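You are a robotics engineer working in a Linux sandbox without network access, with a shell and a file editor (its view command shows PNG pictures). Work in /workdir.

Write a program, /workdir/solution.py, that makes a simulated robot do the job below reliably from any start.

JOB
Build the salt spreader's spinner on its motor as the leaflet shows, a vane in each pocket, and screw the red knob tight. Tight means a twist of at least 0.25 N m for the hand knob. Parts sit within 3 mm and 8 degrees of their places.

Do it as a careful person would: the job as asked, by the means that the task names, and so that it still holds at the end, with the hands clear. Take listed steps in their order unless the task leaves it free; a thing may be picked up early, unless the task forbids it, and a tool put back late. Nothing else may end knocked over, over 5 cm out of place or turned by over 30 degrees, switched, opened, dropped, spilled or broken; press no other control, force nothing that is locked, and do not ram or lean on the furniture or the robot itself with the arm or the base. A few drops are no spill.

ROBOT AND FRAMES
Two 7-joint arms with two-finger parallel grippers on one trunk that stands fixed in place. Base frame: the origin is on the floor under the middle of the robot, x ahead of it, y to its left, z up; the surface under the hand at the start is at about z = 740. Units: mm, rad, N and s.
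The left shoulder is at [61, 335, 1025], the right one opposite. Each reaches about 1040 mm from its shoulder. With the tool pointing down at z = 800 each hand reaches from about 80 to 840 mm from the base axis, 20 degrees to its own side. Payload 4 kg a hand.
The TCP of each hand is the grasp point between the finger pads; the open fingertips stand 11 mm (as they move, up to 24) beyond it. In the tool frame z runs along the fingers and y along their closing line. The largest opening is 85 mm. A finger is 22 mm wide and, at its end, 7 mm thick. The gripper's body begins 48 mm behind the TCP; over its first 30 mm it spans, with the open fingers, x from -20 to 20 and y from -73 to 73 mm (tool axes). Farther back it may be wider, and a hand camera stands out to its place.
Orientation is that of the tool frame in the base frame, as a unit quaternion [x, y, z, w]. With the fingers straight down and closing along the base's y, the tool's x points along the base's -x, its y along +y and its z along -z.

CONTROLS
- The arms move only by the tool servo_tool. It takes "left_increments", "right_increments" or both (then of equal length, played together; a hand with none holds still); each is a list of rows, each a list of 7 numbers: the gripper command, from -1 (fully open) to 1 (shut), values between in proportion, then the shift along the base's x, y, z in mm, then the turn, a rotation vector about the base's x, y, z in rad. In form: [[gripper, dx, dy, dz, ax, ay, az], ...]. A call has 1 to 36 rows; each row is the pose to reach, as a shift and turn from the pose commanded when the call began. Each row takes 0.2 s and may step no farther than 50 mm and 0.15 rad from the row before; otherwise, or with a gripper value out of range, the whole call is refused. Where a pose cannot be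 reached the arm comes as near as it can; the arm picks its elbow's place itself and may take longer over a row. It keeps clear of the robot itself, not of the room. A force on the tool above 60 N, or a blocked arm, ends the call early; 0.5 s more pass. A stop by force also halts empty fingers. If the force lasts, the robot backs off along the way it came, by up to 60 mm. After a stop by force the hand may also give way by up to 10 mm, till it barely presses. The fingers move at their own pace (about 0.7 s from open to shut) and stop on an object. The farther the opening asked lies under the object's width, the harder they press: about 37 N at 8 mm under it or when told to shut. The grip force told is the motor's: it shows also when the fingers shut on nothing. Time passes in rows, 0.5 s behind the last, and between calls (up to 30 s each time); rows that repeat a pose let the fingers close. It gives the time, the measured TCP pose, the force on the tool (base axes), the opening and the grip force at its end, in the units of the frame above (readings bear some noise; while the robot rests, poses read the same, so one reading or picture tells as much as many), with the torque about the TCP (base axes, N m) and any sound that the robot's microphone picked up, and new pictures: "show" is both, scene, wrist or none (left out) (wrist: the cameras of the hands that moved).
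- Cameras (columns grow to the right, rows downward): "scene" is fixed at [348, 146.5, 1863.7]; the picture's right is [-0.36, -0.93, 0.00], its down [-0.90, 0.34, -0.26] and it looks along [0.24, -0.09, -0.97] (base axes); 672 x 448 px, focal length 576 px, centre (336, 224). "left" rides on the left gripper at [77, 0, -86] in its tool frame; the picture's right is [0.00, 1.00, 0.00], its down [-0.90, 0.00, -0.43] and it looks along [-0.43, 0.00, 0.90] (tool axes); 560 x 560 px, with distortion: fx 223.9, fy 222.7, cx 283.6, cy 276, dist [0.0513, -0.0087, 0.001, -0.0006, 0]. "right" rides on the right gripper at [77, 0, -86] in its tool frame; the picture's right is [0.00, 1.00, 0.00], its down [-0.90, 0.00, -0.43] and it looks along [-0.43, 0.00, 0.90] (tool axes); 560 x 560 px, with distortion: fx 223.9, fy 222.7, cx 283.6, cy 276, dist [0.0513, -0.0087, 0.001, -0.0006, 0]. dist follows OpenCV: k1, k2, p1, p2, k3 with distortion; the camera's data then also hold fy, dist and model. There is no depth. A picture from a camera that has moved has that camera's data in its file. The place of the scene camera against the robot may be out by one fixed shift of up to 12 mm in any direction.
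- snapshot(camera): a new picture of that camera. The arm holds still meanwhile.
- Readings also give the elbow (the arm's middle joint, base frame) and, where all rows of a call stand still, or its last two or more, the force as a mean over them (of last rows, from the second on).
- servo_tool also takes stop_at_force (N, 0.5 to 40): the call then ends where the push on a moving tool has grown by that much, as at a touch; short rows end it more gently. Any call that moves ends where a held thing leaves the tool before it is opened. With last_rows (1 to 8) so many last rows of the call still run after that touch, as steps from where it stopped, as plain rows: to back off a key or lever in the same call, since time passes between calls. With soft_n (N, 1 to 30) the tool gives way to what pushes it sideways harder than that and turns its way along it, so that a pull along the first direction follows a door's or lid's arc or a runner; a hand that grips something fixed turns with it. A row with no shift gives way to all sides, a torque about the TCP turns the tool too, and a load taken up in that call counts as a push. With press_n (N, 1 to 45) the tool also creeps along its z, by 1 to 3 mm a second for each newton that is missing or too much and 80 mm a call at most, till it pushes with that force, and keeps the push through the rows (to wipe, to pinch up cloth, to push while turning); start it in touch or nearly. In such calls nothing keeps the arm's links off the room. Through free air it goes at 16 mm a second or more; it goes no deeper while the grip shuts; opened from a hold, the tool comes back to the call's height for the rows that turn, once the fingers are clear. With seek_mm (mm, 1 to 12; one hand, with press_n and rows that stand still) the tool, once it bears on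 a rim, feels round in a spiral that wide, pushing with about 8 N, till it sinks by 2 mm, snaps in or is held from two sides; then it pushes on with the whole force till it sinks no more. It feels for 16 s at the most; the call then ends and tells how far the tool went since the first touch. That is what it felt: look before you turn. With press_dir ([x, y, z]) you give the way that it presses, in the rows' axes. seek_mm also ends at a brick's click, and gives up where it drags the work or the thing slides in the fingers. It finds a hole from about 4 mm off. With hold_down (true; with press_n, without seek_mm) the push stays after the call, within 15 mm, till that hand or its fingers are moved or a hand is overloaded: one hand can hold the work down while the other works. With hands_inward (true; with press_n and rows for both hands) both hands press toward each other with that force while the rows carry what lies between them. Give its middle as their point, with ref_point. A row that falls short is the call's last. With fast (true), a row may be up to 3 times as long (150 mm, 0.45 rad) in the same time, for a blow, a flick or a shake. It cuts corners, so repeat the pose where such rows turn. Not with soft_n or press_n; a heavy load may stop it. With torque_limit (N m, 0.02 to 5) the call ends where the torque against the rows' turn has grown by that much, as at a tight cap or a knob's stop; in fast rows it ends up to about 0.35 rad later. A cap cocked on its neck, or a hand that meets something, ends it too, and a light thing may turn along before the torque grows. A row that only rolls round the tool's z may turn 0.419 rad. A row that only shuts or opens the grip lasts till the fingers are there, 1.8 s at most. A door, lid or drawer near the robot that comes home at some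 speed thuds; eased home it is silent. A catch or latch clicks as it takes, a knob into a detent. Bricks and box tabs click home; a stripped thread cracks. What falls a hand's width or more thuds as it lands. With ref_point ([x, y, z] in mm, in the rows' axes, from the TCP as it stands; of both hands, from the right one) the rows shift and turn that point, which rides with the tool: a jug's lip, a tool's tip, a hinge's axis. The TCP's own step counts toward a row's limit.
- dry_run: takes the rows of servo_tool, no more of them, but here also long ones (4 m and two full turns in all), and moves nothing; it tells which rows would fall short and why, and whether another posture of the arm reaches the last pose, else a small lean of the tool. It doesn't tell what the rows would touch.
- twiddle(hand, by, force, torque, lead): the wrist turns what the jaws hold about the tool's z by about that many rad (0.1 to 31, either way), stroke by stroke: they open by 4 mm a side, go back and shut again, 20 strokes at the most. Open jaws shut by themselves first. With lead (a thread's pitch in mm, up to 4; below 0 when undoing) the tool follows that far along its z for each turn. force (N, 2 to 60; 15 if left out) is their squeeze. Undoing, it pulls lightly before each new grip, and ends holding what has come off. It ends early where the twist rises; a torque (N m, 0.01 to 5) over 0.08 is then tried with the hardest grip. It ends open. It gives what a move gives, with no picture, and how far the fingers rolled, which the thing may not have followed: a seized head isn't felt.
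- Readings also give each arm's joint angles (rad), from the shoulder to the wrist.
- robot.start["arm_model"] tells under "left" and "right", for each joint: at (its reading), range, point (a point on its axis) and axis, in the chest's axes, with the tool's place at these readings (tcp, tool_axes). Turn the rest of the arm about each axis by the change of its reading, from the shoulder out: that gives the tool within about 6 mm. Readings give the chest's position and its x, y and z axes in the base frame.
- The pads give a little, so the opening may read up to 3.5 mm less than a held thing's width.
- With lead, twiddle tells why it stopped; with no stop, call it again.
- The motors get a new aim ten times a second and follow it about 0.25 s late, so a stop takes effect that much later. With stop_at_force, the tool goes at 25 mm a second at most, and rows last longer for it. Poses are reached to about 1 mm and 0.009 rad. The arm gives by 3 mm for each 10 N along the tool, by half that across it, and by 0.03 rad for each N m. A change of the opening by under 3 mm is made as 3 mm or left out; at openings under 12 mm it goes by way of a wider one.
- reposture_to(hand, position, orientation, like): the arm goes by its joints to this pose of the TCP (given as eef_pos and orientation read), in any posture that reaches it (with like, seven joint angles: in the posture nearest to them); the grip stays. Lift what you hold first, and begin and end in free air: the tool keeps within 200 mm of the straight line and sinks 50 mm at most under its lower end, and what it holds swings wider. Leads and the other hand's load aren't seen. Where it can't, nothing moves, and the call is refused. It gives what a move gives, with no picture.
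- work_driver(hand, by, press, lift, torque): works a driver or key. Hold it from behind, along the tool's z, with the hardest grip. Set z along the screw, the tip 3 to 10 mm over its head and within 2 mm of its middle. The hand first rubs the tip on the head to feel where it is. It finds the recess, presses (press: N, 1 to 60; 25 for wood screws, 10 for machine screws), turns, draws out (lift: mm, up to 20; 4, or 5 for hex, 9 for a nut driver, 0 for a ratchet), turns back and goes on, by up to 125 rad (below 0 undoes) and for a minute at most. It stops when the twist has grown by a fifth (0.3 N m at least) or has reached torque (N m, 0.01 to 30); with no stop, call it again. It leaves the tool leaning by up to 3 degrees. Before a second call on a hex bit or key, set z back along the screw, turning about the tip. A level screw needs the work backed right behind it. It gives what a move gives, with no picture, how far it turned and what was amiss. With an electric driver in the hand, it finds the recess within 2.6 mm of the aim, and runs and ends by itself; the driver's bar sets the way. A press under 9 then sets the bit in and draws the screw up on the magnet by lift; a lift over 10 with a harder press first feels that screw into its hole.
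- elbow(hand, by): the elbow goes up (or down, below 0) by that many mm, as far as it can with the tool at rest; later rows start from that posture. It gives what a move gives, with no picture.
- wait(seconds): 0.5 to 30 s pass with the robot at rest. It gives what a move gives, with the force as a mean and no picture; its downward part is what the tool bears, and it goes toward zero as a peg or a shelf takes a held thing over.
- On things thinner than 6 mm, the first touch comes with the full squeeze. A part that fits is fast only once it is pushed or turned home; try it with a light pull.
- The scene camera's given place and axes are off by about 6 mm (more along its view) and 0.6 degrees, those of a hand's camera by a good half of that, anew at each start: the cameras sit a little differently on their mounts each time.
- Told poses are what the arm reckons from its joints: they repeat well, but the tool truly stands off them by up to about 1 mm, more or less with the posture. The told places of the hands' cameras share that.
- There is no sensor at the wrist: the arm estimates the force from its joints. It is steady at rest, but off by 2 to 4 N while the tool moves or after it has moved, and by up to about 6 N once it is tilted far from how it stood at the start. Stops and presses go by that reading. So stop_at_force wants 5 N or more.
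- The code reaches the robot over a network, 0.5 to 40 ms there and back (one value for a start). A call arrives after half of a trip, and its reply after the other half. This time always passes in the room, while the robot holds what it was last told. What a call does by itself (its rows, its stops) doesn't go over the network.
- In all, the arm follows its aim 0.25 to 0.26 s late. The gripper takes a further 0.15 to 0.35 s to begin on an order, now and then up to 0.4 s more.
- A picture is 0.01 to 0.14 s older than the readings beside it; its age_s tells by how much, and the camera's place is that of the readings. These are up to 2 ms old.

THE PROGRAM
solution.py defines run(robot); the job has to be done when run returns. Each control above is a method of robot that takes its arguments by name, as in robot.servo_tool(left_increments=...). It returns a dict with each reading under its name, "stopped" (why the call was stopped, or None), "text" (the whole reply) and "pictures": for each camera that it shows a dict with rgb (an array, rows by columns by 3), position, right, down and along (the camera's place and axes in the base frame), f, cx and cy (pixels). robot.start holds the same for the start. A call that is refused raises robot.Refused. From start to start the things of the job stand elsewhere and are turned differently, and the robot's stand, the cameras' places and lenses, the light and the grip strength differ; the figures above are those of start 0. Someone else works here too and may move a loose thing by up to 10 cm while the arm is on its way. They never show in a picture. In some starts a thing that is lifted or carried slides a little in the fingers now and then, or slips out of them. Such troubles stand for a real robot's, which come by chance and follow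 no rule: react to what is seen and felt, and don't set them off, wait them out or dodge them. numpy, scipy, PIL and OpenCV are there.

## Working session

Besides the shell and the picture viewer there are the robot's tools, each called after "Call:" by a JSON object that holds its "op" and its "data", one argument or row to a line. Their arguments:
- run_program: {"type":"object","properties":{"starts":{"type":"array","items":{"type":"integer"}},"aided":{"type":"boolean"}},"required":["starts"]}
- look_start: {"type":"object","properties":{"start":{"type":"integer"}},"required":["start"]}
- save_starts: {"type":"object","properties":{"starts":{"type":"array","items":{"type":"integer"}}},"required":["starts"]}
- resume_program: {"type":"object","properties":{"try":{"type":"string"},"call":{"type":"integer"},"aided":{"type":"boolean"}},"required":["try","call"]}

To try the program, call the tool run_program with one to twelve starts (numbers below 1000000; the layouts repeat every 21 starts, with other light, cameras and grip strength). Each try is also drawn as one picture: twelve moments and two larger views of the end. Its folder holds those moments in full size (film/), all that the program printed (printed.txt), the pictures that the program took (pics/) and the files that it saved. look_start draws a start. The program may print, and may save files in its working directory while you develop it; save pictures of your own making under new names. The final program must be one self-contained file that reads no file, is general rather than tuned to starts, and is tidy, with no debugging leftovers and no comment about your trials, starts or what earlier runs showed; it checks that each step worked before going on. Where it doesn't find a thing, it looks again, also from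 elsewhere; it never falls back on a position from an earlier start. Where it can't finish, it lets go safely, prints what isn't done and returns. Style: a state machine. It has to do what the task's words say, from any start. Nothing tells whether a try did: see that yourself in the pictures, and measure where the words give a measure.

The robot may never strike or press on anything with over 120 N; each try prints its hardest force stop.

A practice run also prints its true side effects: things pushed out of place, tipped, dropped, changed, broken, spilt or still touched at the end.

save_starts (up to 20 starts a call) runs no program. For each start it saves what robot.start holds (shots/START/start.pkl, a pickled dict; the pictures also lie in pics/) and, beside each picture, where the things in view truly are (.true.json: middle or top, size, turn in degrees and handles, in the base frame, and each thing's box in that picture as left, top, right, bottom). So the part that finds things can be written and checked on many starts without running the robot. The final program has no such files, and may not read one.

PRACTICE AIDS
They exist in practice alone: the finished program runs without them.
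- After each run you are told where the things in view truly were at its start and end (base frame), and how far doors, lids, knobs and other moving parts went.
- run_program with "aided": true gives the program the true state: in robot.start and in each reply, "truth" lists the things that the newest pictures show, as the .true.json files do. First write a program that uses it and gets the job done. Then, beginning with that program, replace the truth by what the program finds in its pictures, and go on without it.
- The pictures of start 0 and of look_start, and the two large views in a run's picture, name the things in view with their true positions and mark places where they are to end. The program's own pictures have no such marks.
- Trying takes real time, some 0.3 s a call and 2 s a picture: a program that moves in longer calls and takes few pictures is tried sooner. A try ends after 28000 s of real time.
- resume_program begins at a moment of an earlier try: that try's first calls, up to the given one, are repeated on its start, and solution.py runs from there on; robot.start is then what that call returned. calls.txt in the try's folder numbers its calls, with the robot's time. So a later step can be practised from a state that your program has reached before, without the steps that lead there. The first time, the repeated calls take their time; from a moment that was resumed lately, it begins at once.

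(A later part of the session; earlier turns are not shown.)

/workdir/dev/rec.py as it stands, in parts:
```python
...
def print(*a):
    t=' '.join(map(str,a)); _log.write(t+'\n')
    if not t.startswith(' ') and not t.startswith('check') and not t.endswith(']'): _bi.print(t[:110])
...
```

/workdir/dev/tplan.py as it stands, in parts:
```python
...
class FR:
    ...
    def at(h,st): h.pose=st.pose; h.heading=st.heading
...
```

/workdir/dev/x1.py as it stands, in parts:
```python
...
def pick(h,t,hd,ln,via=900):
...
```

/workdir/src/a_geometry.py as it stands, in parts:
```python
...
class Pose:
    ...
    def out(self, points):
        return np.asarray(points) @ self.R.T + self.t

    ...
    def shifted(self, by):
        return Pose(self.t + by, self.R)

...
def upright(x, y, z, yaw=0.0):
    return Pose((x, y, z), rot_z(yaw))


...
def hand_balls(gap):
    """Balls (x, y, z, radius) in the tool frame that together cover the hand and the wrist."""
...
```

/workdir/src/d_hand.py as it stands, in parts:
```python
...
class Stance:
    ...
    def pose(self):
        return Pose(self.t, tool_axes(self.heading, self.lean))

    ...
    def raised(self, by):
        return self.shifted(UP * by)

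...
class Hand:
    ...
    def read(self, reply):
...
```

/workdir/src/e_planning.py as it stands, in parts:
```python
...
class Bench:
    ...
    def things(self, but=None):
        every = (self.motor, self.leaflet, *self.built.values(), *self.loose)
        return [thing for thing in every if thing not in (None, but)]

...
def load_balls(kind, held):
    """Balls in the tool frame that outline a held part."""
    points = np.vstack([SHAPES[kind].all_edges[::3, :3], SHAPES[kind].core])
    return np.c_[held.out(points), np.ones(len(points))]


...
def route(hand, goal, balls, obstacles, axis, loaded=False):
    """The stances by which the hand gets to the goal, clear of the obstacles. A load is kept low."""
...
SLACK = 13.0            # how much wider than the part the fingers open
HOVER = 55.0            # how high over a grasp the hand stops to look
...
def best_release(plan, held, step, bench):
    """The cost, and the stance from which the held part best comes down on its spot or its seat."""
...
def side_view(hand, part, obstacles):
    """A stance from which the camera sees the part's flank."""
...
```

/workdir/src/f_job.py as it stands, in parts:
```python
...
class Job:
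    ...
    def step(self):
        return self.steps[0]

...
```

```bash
                state = State.RECOVER if self.tries < TRIES_PER_STEP + 4 else State.FINISH
        if self.steps:
            print("Not done:", ", ".join(step.name for step in self.steps))
        else:
            print("The spinner is built and its knob is tight.")

    # ------------------------------------------------------------ helpers

    @property
    def step(self):
        return self.steps[0]

    @property
    def seat(self):
        return self.step.place(self.hand.motor, self.bench)

    def carried(self):
        """The held part where it is now, or None."""
        if self.held is None:
            return None
        self.plan.part.pose = self.hand.pose @ self.held
        return self.plan.part

    def still_held(self):
        return -5.5 < self.hand.gap - self.plan.width < 4.5 and self.hand.squeeze > 5

    def make_sure_it_is_held(self):
        if not self.still_held():
            raise Setback(f"the {self.plan.part.kind} is not in the fingers")

    def let_go(self):
        part = self.carried()
        self.held = None
        self.hand.set_gap(self.plan.width + SLACK)
        return part

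    def take_over(self, hand):
        """Sets that hand to work, with the other one out of its way."""
        for other in self.hands:
            if other is not hand and np.linalg.norm(other.pose.t - PARKED[other.side].t) > 20:
                self.hand = other
                self.travel(PARKED[other.side])
        self.hand = hand

    def travel(self, goal):
        """Takes the hand to the goal by a clear way. An arm that is wound up is first unwound where it parks."""
        hand, parked = self.hand, PARKED[self.hand.side]
        if hand.fell_short or hand.wound_up and self.held is None:
            self.steer(within_reach(hand, Stance(parked.t, hand.heading, hand.stance.lean)), hand.move)
            if hand.pose.t[2] > parked.t[2] - 40:
                hand.unwind(parked)
        self.steer(goal, hand.go)

    def steer(self, goal, move):
        hand, loaded = self.hand, self.held is not None
        balls = hand_balls(hand.gap)
        if loaded:
            balls = np.vstack([balls, load_balls(self.plan.part.kind, self.held)])
        axis = self.bench.motor.pose.t if self.bench.motor else goal.t
        move(*route(hand, goal, balls, self.bench.things(), axis, loaded), pace=22.0 if loaded else 40.0)

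    def look_from(self, stance):
        self.travel(stance)
        return self.hand.look()

    def lookouts(self):
        """Pictures of the bench from one place after the other."""
        for (x, y, heading), hand in itertools.product(LOOKOUTS, self.hands):
            stance = looking_at((x, hand.sign * y, TABLE_Z), 340, hand.sign * heading, 0.44)
            if hand.strain(stance) < np.inf:
                self.take_over(hand)
                yield self.look_from(stance)

    # ------------------------------------------------------------ getting to know the bench

    def find_motor(self):
        pictures = self.robot.start["pictures"]
        first = [View(pictures[hand.side], hand.pose.t, hand.gap, hand.mount) for hand in self.hands]
        for hand, view in zip(self.hands, first):
            hand.mount = mount_from_pads(view)
            if abs(hand.joints[0] - EASY_JOINTS[hand.side][0]) > 1.4:
                hand.unwind(hand.stance)
        for view in itertools.chain(first, self.lookouts()):
            found = find(view, "motor")
            if found:
                self.bench.motor = found[0]
                return State.SET_CAMERAS
        print("The motor was not found.")
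        return State.FINISH

    def set_cameras(self):
        """Sets each hand's camera, and its idea of the motor's place, by pictures from five sides."""
        bench = self.bench
        for hand in self.hands[::-1]:
            self.take_over(hand)
            shaft = bench.motor.pose.out([0, 0, 100])
            views = [self.look_from(within_reach(hand, looking_at(shaft, distance, hand.sign * heading, lean)))
                     for heading, lean, distance in MOTOR_VIEWS]
            motor = Thing("motor", upright(*bench.motor.pose.t[:2], TABLE_Z, bench.motor.pose.yaw))
            hand.mount = calibrate(hand.mount, views, [(view, motor) for view in views], (7, 5, 4, 3, 2, 2, 1.5, 1.5))
            if np.mean([Outline.of(view, motor).support(motor.pose) for view in views]) < 0.6:
                raise Setback("the pictures of the motor don't agree")
            hand.motor, bench.motor = upright(*motor.pose.t, motor.pose.yaw), motor
            for view in views[::-1]:
                bench.leaflet = bench.leaflet or find_leaflet(view)
            for view in views[::-2]:
                bench.notice(view)
        return State.SURVEY

    def survey(self):
        """Looks from place after place till every part that is still needed is known."""
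        bench, views = self.bench, self.lookouts()
        while bench.missing() or not bench.leaflet:
            view = next(views, None)
            if view is None:
                break
            bench.leaflet = bench.leaflet or find_leaflet(view)
            bench.notice(view)
        if bench.ready(self.step.kind):
            return State.CHOOSE
        doubted = [part for part in bench.loose if part.kind == self.step.kind]
        self.lost = doubted[0] if doubted else Thing(self.step.kind, bench.motor.pose)
        return State.SEARCH

    # ------------------------------------------------------------ taking a part

    def choose(self):
        """Picks the next part and the way to take it. One that has fallen or is hard to get at is first set aside."""
        self.plan = None
        if not self.steps or self.tries >= TRIES_PER_STEP:
            return State.FINISH
        bench, step = self.bench, self.step
        parts = bench.ready(step.kind)
        if not parts:
            return State.SURVEY
        astray = [part for part in parts if not part.on_table] or self.under_spinner()
        if not astray:
            plans = [plan for hand in self.hands for part in parts for plan in grips(hand, part)]
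            self.plan = best_plan(plans, step, bench, self.failures)
        for part in astray or parts:
            plans = (plan for hand in self.hands for plan in pinches(hand, part))
            self.plan = self.plan or best_plan(plans, step, bench, self.failures, free_spot(bench, part))
        if self.plan is None:
            self.lost = (astray or parts)[0]
            self.tries += 2
            raise Setback(f"no way to take the {self.lost.kind}")
        return State.APPROACH

    def under_spinner(self):
        """Before the disc goes on, the loose parts that it and its vanes would put out of easy reach."""
        motor = self.bench.motor

        def hemmed_in(part):
            toward = 6 * unit(part.pose.t - motor.pose.t)
            spinner = [motor] + [Thing("disc", motor.pose.shifted(UP * z + toward)) for z in (75, 87, 99)]
            return all(pick_effort(plan, spinner) > 6 for hand in self.hands for plan in grips(hand, part))

        return [part for part in self.bench.loose if self.step.kind == "disc" != part.kind and not part.doubted
                and flat_distance(part.pose.t, motor.pose.t) < 190 and hemmed_in(part)]

    def approach(self):
        """Goes over the part and looks at it from close by."""
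        plan, part = self.plan, self.plan.part
        self.take_over(plan.hand)
        self.hand.set_gap(plan.width + SLACK)
        stood = part.on_table
        self.bench.notice(self.look_from(plan.pick.shifted(plan.away)), wanted=part if stood else None)
        if part.doubted or part not in self.bench.loose:
            print(f"The {part.kind} is not where it was.")
            self.tries += 0.5
            return State.CHOOSE
        self.aim_at_part()
        return State.GRASP

    def aim_at_part(self):
        plan = self.plan
        plan.follow()
        if pick_effort(plan, self.bench.things(plan.part)) == np.inf:
            raise Setback(f"no room to take the {plan.part.kind} this way")

    def grasp(self):
        plan, hand, part = self.plan, self.hand, self.plan.part
        hand.go(plan.pick.shifted(0.7 * plan.away), pace=15)
        hand.go(plan.pick, pace=5, stop_at_force=10)
        if part.on_table:
            self.sight_between_fingers()
        hand.set_gap(plan.width - 4 if part.kind == "seal" else 0)
        self.make_sure_it_is_held()
        self.bench.loose.remove(part)
        if part.kind == "vane" and plan.spot is None:
            part.pose = Pose(part.pose.t, rot_z(wrap(hand.heading - part.pose.yaw, PI)) @ part.pose.R)
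        self.held = hand.pose.inverse() @ part.pose
        self.held.t[1] = 0.0
        if part.kind == "knob" and on_shaft(part, hand.motor):
            self.unscrew()
        hand.go(hand.stance.shifted(plan.away), pace=12)
        return State.CARRY

    def sight_between_fingers(self):
        part, view = self.plan.part, self.hand.look()
        seen = refine([view], place_roughly(view, Thing(part.kind, part.pose), 5), BETWEEN_FINGERS)
        if not believable(view, seen, least_shown=0.2, leeway=0.16):
            raise Setback(f"the {part.kind} is not between the fingers")
        part.pose = seen.pose
        self.aim_at_part()
        if self.hand.misses(self.plan.pick, 1.7):
            self.hand.go(self.plan.pick, pace=2)

    def unscrew(self):
        self.tight = False
        for _ in range(5):
            if self.hand.twiddle(-1):
                break
        self.hand.set_gap(0)

    # ------------------------------------------------------------ putting it in its place

    def carry(self):
        plan = self.plan
        cost, stance = best_release(plan, self.held, self.step, self.bench)
        if cost == np.inf:
            raise Setback(f"the {plan.part.kind} can't be set down as it is held")
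        self.travel(stance)
        self.make_sure_it_is_held()
        if plan.spot is not None:
            return State.SET_DOWN
        return {"knob": State.SCREW, "vane": State.SEAT_VANE}.get(plan.part.kind, State.SLIDE_ON)

    def set_down(self):
        """Sets the part on its free spot, and looks how it has come to rest."""
        plan, hand = self.plan, self.hand
        self.tries += 0.5
        down = setting_down(plan, self.held, hand.heading)
        hand.go(down.raised(HOVER - 15), pace=15)
        hand.move(down.raised(-0.5), pace=4, stop_at_force=8)
        self.make_sure_it_is_held()
        part = self.let_go()
        if part.pose.tilt > 0.15:
            hand.set_gap(MAX_GAP)
        hand.go(hand.stance.raised(HOVER), pace=15)
        if plan.seen.tilt > 0.01 or part.pose.tilt > 0.05:
            self.lost = part
            return State.SEARCH
        part.pose, part.seen_from = upright(*part.pose.t[:2], TABLE_Z, part.pose.yaw), np.inf
        self.bench.loose.append(part)
        self.bench.notice(hand.look(), wanted=part)
        return State.CHOOSE

    def sight_in_hand(self):
        """Looks how the part lies in the fingers now, and returns the picture."""
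        hand, part = self.hand, self.carried()
        view, level = hand.look(), rot_z(hand.heading)
        spin = 0.005 if part.kind in ("vane", "knob") else 0.15
        sink = 0.2 if part.kind == "vane" else 1.5      # the pocket's edges below it mislead about a vane's height
        kept = refine([view], Thing(part.kind, part.pose), np.array([0.3, 0.3, 0.2, 0.003, 0.003, 0.005]), axes=level)
        slid = place_roughly(view, Thing(part.kind, part.pose), 6)
        refine([view], slid, np.array([4, 0.4, sink, 0.003, 0.005, spin]), reaches=(4, 3, 2, 2, 1.5, 1.5), axes=level)
        seen = slid if slid.score > kept.score + 0.06 else kept
        if seen.score < 0.45:
            raise Setback(f"the {part.kind} does not lie well in the fingers")
        self.held = hand.pose.inverse() @ seen.pose
        return view

    def line_up(self):
        """Brings the part right over its seat. Returns the stance in which it sits."""
        hand = self.hand
        seated = placing(self.held, self.seat, hand.heading, self.plan.part.shape.period)
        hand.go(seated.at_height(hand.pose.t[2]))
        return seated

    def lower(self, seated):
        """Lowers the part till it bears, slowly where its fit begins. Returns how much too high it stands."""
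        hand, entry = self.hand, self.step.entry
        for height, pace, force in ((entry + 5, 4, 8), (max(entry - 7, -2), 1.5, 8), (-2, 4, 14)):
            if hand.pose.t[2] - seated.t[2] > height + 2.5:
                if hand.move(seated.raised(height), pace=pace, stop_at_force=force):
                    break
        self.make_sure_it_is_held()
        return hand.pose.t[2] - seated.t[2]

    def slide_on(self):
        """Lowers the part down the shaft, feeling for the way in where it catches."""
        hand, step = self.hand, self.step
        self.sight_in_hand()
        seated = self.line_up()
        for _ in range(2):
            if self.lower(seated) < np.clip(step.entry - 12, 2.5, 7):
                return State.CHECK
            hand.feel_in(3)
            seated = hand.stance.at_height(seated.t[2])
        if self.lower(seated) < max(step.entry - 10, 9):
            return State.CHECK
        raise Setback(f"the {step.kind} does not go on")

    def seat_vane(self):
        """Lowers the vane into its pocket and slides it against each end wall, so that both its ends drop in."""
        hand = self.hand
        hand.go(hand.stance.raised(22 - self.step.rise), pace=12)
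        self.sight_disc(self.sight_in_hand())
        if self.lower(self.line_up()) > 4:
            hand.feel_in(3)
        outward, middle = self.seat.R[:, 0], hand.pose.t
        for way in (-outward, outward):
            hand.scrape(16 * way, stop_at_force=12)
            hand.scrape((middle - hand.pose.t) * [1, 1, 0])
        return State.CHECK

    def sight_disc(self, *views):
        """Measures the disc anew, as it has some play on the shaft."""
        disc = self.bench.built["disc"]
        others = [*self.bench.things(disc), *filter(None, [self.carried()])]
        spread = np.array([2, 2, 1, 0.005, 0.005, 0.08])
        seen = refine(views, Thing("disc", disc.pose), spread, others, (6, 4, 3, 2, 1.5, 1.5))
        if seen.score < 0.6:
            raise Setback("the disc does not show")
        disc.pose = upright(*seen.pose.t, seen.pose.yaw)

    def screw(self):
        """Sets the knob on the stud and turns it down, stroke by stroke, till it bears the full twist."""
        hand = self.hand
        self.sight_in_hand()
        seated = placing(self.held, self.seat, hand.heading)
        hand.go(seated.raised(self.step.rise - 8), pace=5)
        hand.move(seated, pace=1.5, stop_at_force=6)
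        self.make_sure_it_is_held()
        for _ in range(7):
            stopped = hand.twiddle(1)
            hand.go(Stance(seated.t, hand.heading, 0), pace=3)
            if stopped:
                self.tight = hand.finds_tight()
                if self.tight:
                    return State.CHECK
        raise Setback("the knob does not draw tight")

    def check(self):
        """Lets go, draws back and looks from above and from the side whether the part sits."""
        hand, step, bench = self.hand, self.step, self.bench
        part = self.let_go()
        bench.loose.append(part)
        hand.go(hand.stance.raised(max(step.rise, 45)), pace=12)
        views = [hand.look(), self.look_from(side_view(hand, part, bench.things()))]
        if step.kind == "vane":
            self.sight_disc(*views)
        sight_on_seat(views, part, self.seat, bench.things(part))
        if not self.tick_off(part):
            raise Setback(f"the {step.kind} does not sit")
        return State.CHOOSE

    def tick_off(self, part):
        """Counts the step as done if the part sits at its seat."""
        step = self.step
        ends = [[0, 0, 0]] if step.pocket is None else [[-34, 0, 0], [34, 0, 0]]
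        error = min((part.pose.out(order) - self.seat.out(ends) for order in (ends, ends[::-1])), key=np.linalg.norm)
        print("check", step.name, error.ravel(), part.score)
        if part.score < 0.55 or np.abs(error[:, :2]).max() > 3.2 or not -6 < error[:, 2].max() < 3.5:
            return False
        if part.kind != step.kind or step.kind == "knob" and not self.tight:
            return False
        self.bench.loose.remove(part)
        self.bench.built[step.name] = part
        self.steps.pop(0)
        self.tries, self.failures = 0, []
        return True

    # ------------------------------------------------------------ setbacks and the end

    def recover(self):
        """Backs off. A part that is still held is tried again, or set aside for a new grip; any other is sought."""
        plan, hand = self.plan, self.hand
        holding = self.held is not None and self.still_held()
        if plan and not holding:
            self.lost = self.carried() or plan.part
            self.held = None
            hand.set_gap(max(plan.width + SLACK, hand.gap))
        self.back_off()
        if plan:
            self.failures.append((hand.side, plan.pick.heading))
        if holding:
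            if len(self.failures) > 1 and not hand.fell_short:
                plan.spot = free_spot(self.bench, self.carried())
            return State.CARRY
        if self.bench.motor is None:
            return State.FINISH
        if any(hand.motor is None for hand in self.hands):
            return State.SET_CAMERAS
        return State.SEARCH if self.lost else State.CHOOSE

    def back_off(self):
        """Draws the hand back along the way by which it came to a part, or else up and clear of the shaft."""
        plan, hand = self.plan, self.hand
        if plan and np.linalg.norm(hand.pose.t - plan.pick.t) < np.linalg.norm(plan.away) - 5:
            hand.move(plan.pick.shifted(plan.away), pace=10)
        elif plan and flat_distance(hand.pose.t, hand.motor.t) < 30:
            hand.move(hand.stance.at_height(max(TABLE_Z + STUD_TOP + 45, hand.pose.t[2])), pace=8)
        else:
            hand.move(hand.stance.raised(30), pace=10)

    def look_round(self, point, distance):
        """Pictures of the place round the point from several sides."""
        hand = self.hand if abs(point[1]) < 60 else self.hands[int(point[1] > 0)]
        self.take_over(hand)
        hand.set_gap(MAX_GAP)
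        return [self.look_from(stance) for stance in views_round(hand, point, distance, self.bench.things())]

    def search(self):
        return State.FINISH

    def finish(self):
        """Puts down what is still held, and takes both hands clear."""
        if self.held is not None:
            self.hand.move(self.hand.stance.at_height(TABLE_Z + 15), pace=4, stop_at_force=8)
            self.let_go()
            self.back_off()
        for hand in (self.hand, *self.hands):
            self.hand = hand
            if np.linalg.norm(hand.pose.t - PARKED[hand.side].t) > 20:
                self.travel(PARKED[hand.side])
        return State.END


def run(robot):
    Job(robot).run()
''')
f='/workdir/dev/rec.py'
sub(f,"aside={p.aside and p.target.t}","w={p.width} away={p.away} spot={p.spot}")
sub(f,"l={p.pick.lean} cost","l={p.pick.lean:.2f} cost")
sub(f,"if J._state=='recover' and r.get('truth'):\n        s+=' '+str([(x['name'],x['centre'],x['yaw'],x['tilt']) for x in r['truth'] if _SHORT.get(x['name'])==J.plan.part.kind])","if J._state=='search' and r.get('truth'):\n        s+=' '+str([(x['centre'],x['yaw'],x['tilt']) for x in r['truth'] if _SHORT.get(x['name'])==J.lost.kind and not any(np.linalg.norm(t.middle-x['centre'])<4 for t in J.bench.things())])")
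sub(f,"part=J.plan and","lost=J.lost and (J.lost.kind,J.lost.pose.t),part=J.plan and")
sub(f,"tq={self.torque} {o if","tq={self.torque} j={self.joints[[0,4,5,6]]} {o if")
P
cat > dev/h_data.py <<'P'


# harness: drop parts on purpose and take search pictures
_rng=np.random.default_rng()
_carry=Job.carry
_mode=[None]
def _drop(self):
    hand=self.hand
    stance=best_release(self.plan,self.held,self.step,self.bench)[1]
    balls=np.vstack([hand_balls(hand.gap),load_balls(self.plan.part.kind,self.held)])
    way=in_steps([hand.stance,*route(hand,stance,balls,self.bench.things(),self.bench.motor.pose.t,True)],22.)
    k=max(len(way)-1-int(_rng.integers(1,9)),1); lo=max(k-12,0)
    if lo: hand.go(*way[:lo],pace=23)
    g=[hand.grip]*(k-lo)+[1-2*(self.plan.width+10)/85]*3
    rows=[[a,*map(float,s.t-hand.aim.t),*map(float,rot_vector(s.pose.R@hand.aim.R.T))] for a,s in zip(g,way[lo:k+3])]
    hand.grip=g[-1]; hand.read(self.robot.servo_tool(**{hand.side+'_increments':rows}))
    print('  DROP',self.plan.part.kind,way[k].t)
def _dcarry(self):
    if _mode[0] is None: _mode[0]=int(_rng.random()<0.3)
    if self.plan.spot is not None or (self.step.name in('seal','hub','disc','vane 1','vane 2') and not _mode[0]): return _carry(self)
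    if self.step.name=='vane 2': self.steps=[]; return State.FINISH
    if self.step.name=='vane 1': self.steps=[]; return State.FINISH
    _drop(self); raise Setback('dropped')
Job.carry=_dcarry
def _dsearch(self):
    self._state='search'; self.plan=None; lost=self.lost
    if lost in self.bench.loose: self.bench.loose.remove(lost)
    n0=_n[0]; p=lost.middle; p[2]=TABLE_Z+(60 if flat_distance(p,self.bench.motor.pose.t)<110 else 15)
    self.look_round(p,300)
    T=[x for n in range(n0+1,_n[0]+1) for x in _pk.load(open(f'v_{n:03d}.pkl','rb'))['truth'] if _SHORT.get(x['name'])==lost.kind and not any(np.linalg.norm(t.middle-x['centre'])<6 for t in self.bench.things())]
    n1=_n[0]
    if T:
        self.look_round(np.array(T[0]['centre'])+_rng.normal(0,4,3),200)
        _pk.dump((lost.kind,n0,n1,_n[0],T[0]),open(f'case_{n0:03d}.pkl','wb')); _bi.print(lost.kind,T[0]['centre'],T[0]['tilt'])
        t=Thing(lost.kind,upright(*T[0]['centre'][:2],T[0]['centre'][2]-lost.shape.height/2,np.radians(T[0]['yaw']))); self.bench.built['x%d'%n0]=t
    else: _bi.print(lost.kind,'unseen')
    self.lost=None; self.steps.pop(0); self.tries=0; self.failures=[]
    return State.CHOOSE
Job.search=_dsearch
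P
./mk.sh dev/h_data.py; cat dev/tplan.py | head -30
```

```text
from lib import *
class FR:
    def __init__(s,n): s.start=pickle.load(open(f'/workdir/shots/{n}/start.pkl','rb'))
LEAF={0:(824,285,-2),1:(812,201,-4),2:(802,308,0),3:(805,143,-1),4:(810,261,1),5:(813,268,-1),6:(805,304,-2),7:(812,266,-1),8:(808,289,2),9:(800,178,-5),10:(804,207,3),11:(809,280,0),12:(806,201,4),13:(804,200,1),14:(802,271,-1),15:(802,127,4),16:(815,224,1),17:(816,264,-2),18:(802,190,2),19:(814,212,-1)}
def sim(s,verbose=True):
    J=Job(FR(s)); T=truth(s); J.bench.motor=T[-1]; J.bench.loose=T[:-1]; x,y,a=LEAF[s]; J.bench.leaflet=Thing('leaflet',upright(x,y,740,np.radians(a)))
    if len(T)!=12: print(s,'only',len(T))
    def at(h,st): h.pose=st.pose; h.heading=st.heading
    for h in J.hands: h.motor=T[-1].pose; at(h,PARKED[h.side])
    out=[]; t0=time.time()
    while J.steps:
        if not J.bench.ready(J.step.kind): J.steps.pop(0); continue
        r=J.choose()
        if r is not State.APPROACH: out.append(f'FAIL {J.step.name}'); break
        p=J.plan; h=p.hand; h.gap=p.grip.width+SLACK
        w1=route(h,p.pick.raised(HOVER),hand_balls(h.gap),J.bench.things(),T[-1].pose.t); at(h,p.pick.raised(HOVER))
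        J.bench.loose.remove(p.part); held=p.pick.pose.inverse()@p.part.pose
        rise=HOVER if p.aside else J.step.rise
        c,st=best_placing(h,p.part.kind,held,p.target,rise,J.bench.things(),p.aside)
        room=clearance([st.pose],hand_balls(h.gap),J.bench.things()); room0=clearance([p.pick.pose],hand_balls(h.gap),J.bench.things())
        w2=route(h,st.raised(rise),np.vstack([hand_balls(p.grip.width),load_balls(p.part.kind,held)]),J.bench.things(),T[-1].pose.t,True); at(h,st.raised(rise))
        p.part.pose=st.pose@held
        out.append(f'{p.part.kind[:4]}{"*" if p.aside else ""} {h.side[0]} {p.pick.heading:.1f}>{st.heading:.1f} l{p.pick.lean} c{p.cost:.0f} r{room0:.0f}/{room:.0f} w{len(w1)}{len(w2)}')
        if p.aside: J.bench.loose.append(p.part)
        else: J.bench.built[J.step.name]=p.part; J.steps.pop(0); sv=side_view(h,p.part,J.bench.things()); route(h,sv,hand_balls(h.gap),J.bench.things(),T[-1].pose.t); at(h,sv); out[-1]+=f" v{sv.heading:.1f}"
    print(s,f'{time.time()-t0:.0f}s',' | '.join(out))
if __name__=='__main__':
  for s in (map(int,sys.argv[1:]) if sys.argv[1:] else range(20)): sim(s)
```

```bash
cd /workdir/dev; python - <<'P'
s=open('tplan.py').read()
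i=s.index("        p=J.plan;"); j=s.index("    print(s,f'")
s=s[:i]+'''        p=J.plan; h=p.hand; h.gap=p.width+SLACK; ax=T[-1].pose.t
        w1=route(h,p.pick.shifted(p.away),hand_balls(h.gap),J.bench.things(),ax); at(h,p.pick.shifted(p.away))
        J.bench.loose.remove(p.part); held=p.held; aside=p.spot is not None
        c,st=best_release(p,held,J.step,J.bench)
        w2=route(h,st,np.vstack([hand_balls(p.width),load_balls(p.part.kind,held)]),J.bench.things(),ax,True); at(h,st)
        p.part.pose=st.raised(-(HOVER if aside else J.step.rise)).pose@held
        out.append(f'{p.part.kind[:4]}{"*" if aside else ""} {h.side[0]} {p.pick.heading:.1f}>{st.heading:.1f} l{p.pick.lean} c{p.cost:.0f}')
        if aside: p.part.pose=upright(*p.part.pose.t[:2],740,p.part.pose.yaw); J.bench.loose.append(p.part)
        else: J.bench.built[J.step.name]=p.part; J.steps.pop(0); sv=side_view(h,p.part,J.bench.things()); route(h,sv,hand_balls(h.gap),J.bench.things(),ax); at(h,sv)
'''+s[j:]
open('tplan.py','w').write(s)
P
(timeout 500 python tplan.py 0 1 2 3 4 5 6 7 8 9 > /tmp/p1.txt 2>&1 &) ; timeout 500 python tplan.py 10 11 12 13 14 15 16 17 18 19 > /tmp/p2.txt 2>&1; sleep 10; cat /tmp/p1.txt /tmp/p2.txt | cut -c1-420 | awk 'NR<=3{print;next}{o=$1" "$2; n=split($0,a,"|"); for(i=1;i<=n;i++) if(a[i]~/\*|FAIL|c[1-9][0-9]/||n==1) o=o" |"a[i]; print o}'
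```

```text
0 5s seal r 1.3>0.0 l0.58 c1 | hub r 1.8>0.6 l0.58 c0 | vane* r 0.5>1.0 l0.3 c2 | agit* r 1.4>1.6 l0.9 c4 | disc l -1.0>-0.3 l0.47 c0 | vane r 1.0>0.0 l0.2 c2 | vane r 0.3>1.6 l0.2 c2 | vane r 0.0>0.0 l0.2 c2 | vane r -0.4>1.6 l0.2 c2 | cone r 1.0>0.8 l0.4 c1 | agit r 1.6>0.8 l0.5 c1 | wash r 0.8>0.8 l0.5 c0 | knob l -1.1>-0.8 l0.0 c4
1 5s seal r 1.0>0.0 l0.58 c0 | hub r 1.6>0.4 l0.58 c0 | disc l -1.0>-1.0 l0.47 c0 | vane r 0.3>1.6 l0.2 c1 | vane r 0.0>-0.0 l0.2 c2 | vane r -0.1>1.6 l0.2 c2 | vane r -0.1>0.0 l0.35 c4 | cone r 1.8>0.8 l0.4 c1 | agit r 1.2>0.8 l0.5 c0 | wash r 0.8>0.8 l0.5 c0 | knob l -1.2>-0.8 l0.0 c3
2 6s seal r 1.0>0.0 l0.58 c0 | hub r 1.6>0.9 l0.58 c0 | vane* r -1.0>1.0 l0.3 c3 | vane* r 0.1>1.0 l0.3 c1 | knob* r 0.0>1.0 l0.3 c5 | disc l -0.8>-1.4 l0.47 c0 | vane r 1.0>1.6 l0.2 c1 | vane r 0.3>-0.0 l0.2 c2 | vane r -0.4>1.6 l0.2 c3 | vane r -0.5>-0.0 l0.2 c2 | cone r 1.3>0.8 l0.4 c1 | agit r -0.1>0.8 l0.5 c0 | wash r 0.3>0.8 l0.5 c0 | knob l -0.5>-0.8 l0.0 c4
3 5s | vane* r 1.3>1.0 l0.3 c1 
4 4s | vane* r -0.0>2.1 l0.3 c4  | agit* r 0.7>1.6 l0.6 c10 
5 4s | vane* r 0.3>1.6 l0.3 c1 
6 4s | vane* r 1.2>1.0 l0.3 c1 
7 4s | agit* r 1.2>1.0 l0.9 c4 
8 6s | vane* r 1.0>2.1 l0.3 c2  | agit* r 1.4>1.0 l0.9 c5  | knob* l -0.8>-2.1 l0.3 c3 
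9 5s | vane* r 1.5>1.0 l0.3 c1  | vane* r 1.6>1.0 l0.3 c1  | knob* l 0.0>-2.1 l0.3 c3 
10 6s | vane* r -0.2>1.0 l0.3 c5  | knob* l -0.8>-2.1 l0.3 c1 
11 5s | vane* r 1.7>2.1 l0.3 c3  | knob* l -1.2>-1.6 l0.6 c3 
12 5s | vane* r 1.4>1.0 l0.6 c3 
13 5s
14 4s | vane* r 0.4>1.0 l0.3 c2  | knob* l -0.8>-1.6 l0.3 c2 
15 5s | vane* r -1.0>1.0 l0.3 c3  | knob* l -0.4>-2.1 l0.3 c3 
16 4s | vane* r 0.0>1.0 l0.3 c1  | vane* r 1.0>1.6 l0.3 c1  | knob* l -0.8>-2.1 l0.3 c2 
17 5s | vane* r 0.0>1.6 l0.3 c1  | agit* r -0.8>1.6 l0.3 c10  | knob* l -0.4>-1.0 l0.3 c1 
18 5s | agit* r 1.2>1.0 l0.6 c3 
19 5s | vane* r 1.6>1.0 l0.3 c1  | agit* r 0.8>1.0 l0.6 c3 
```

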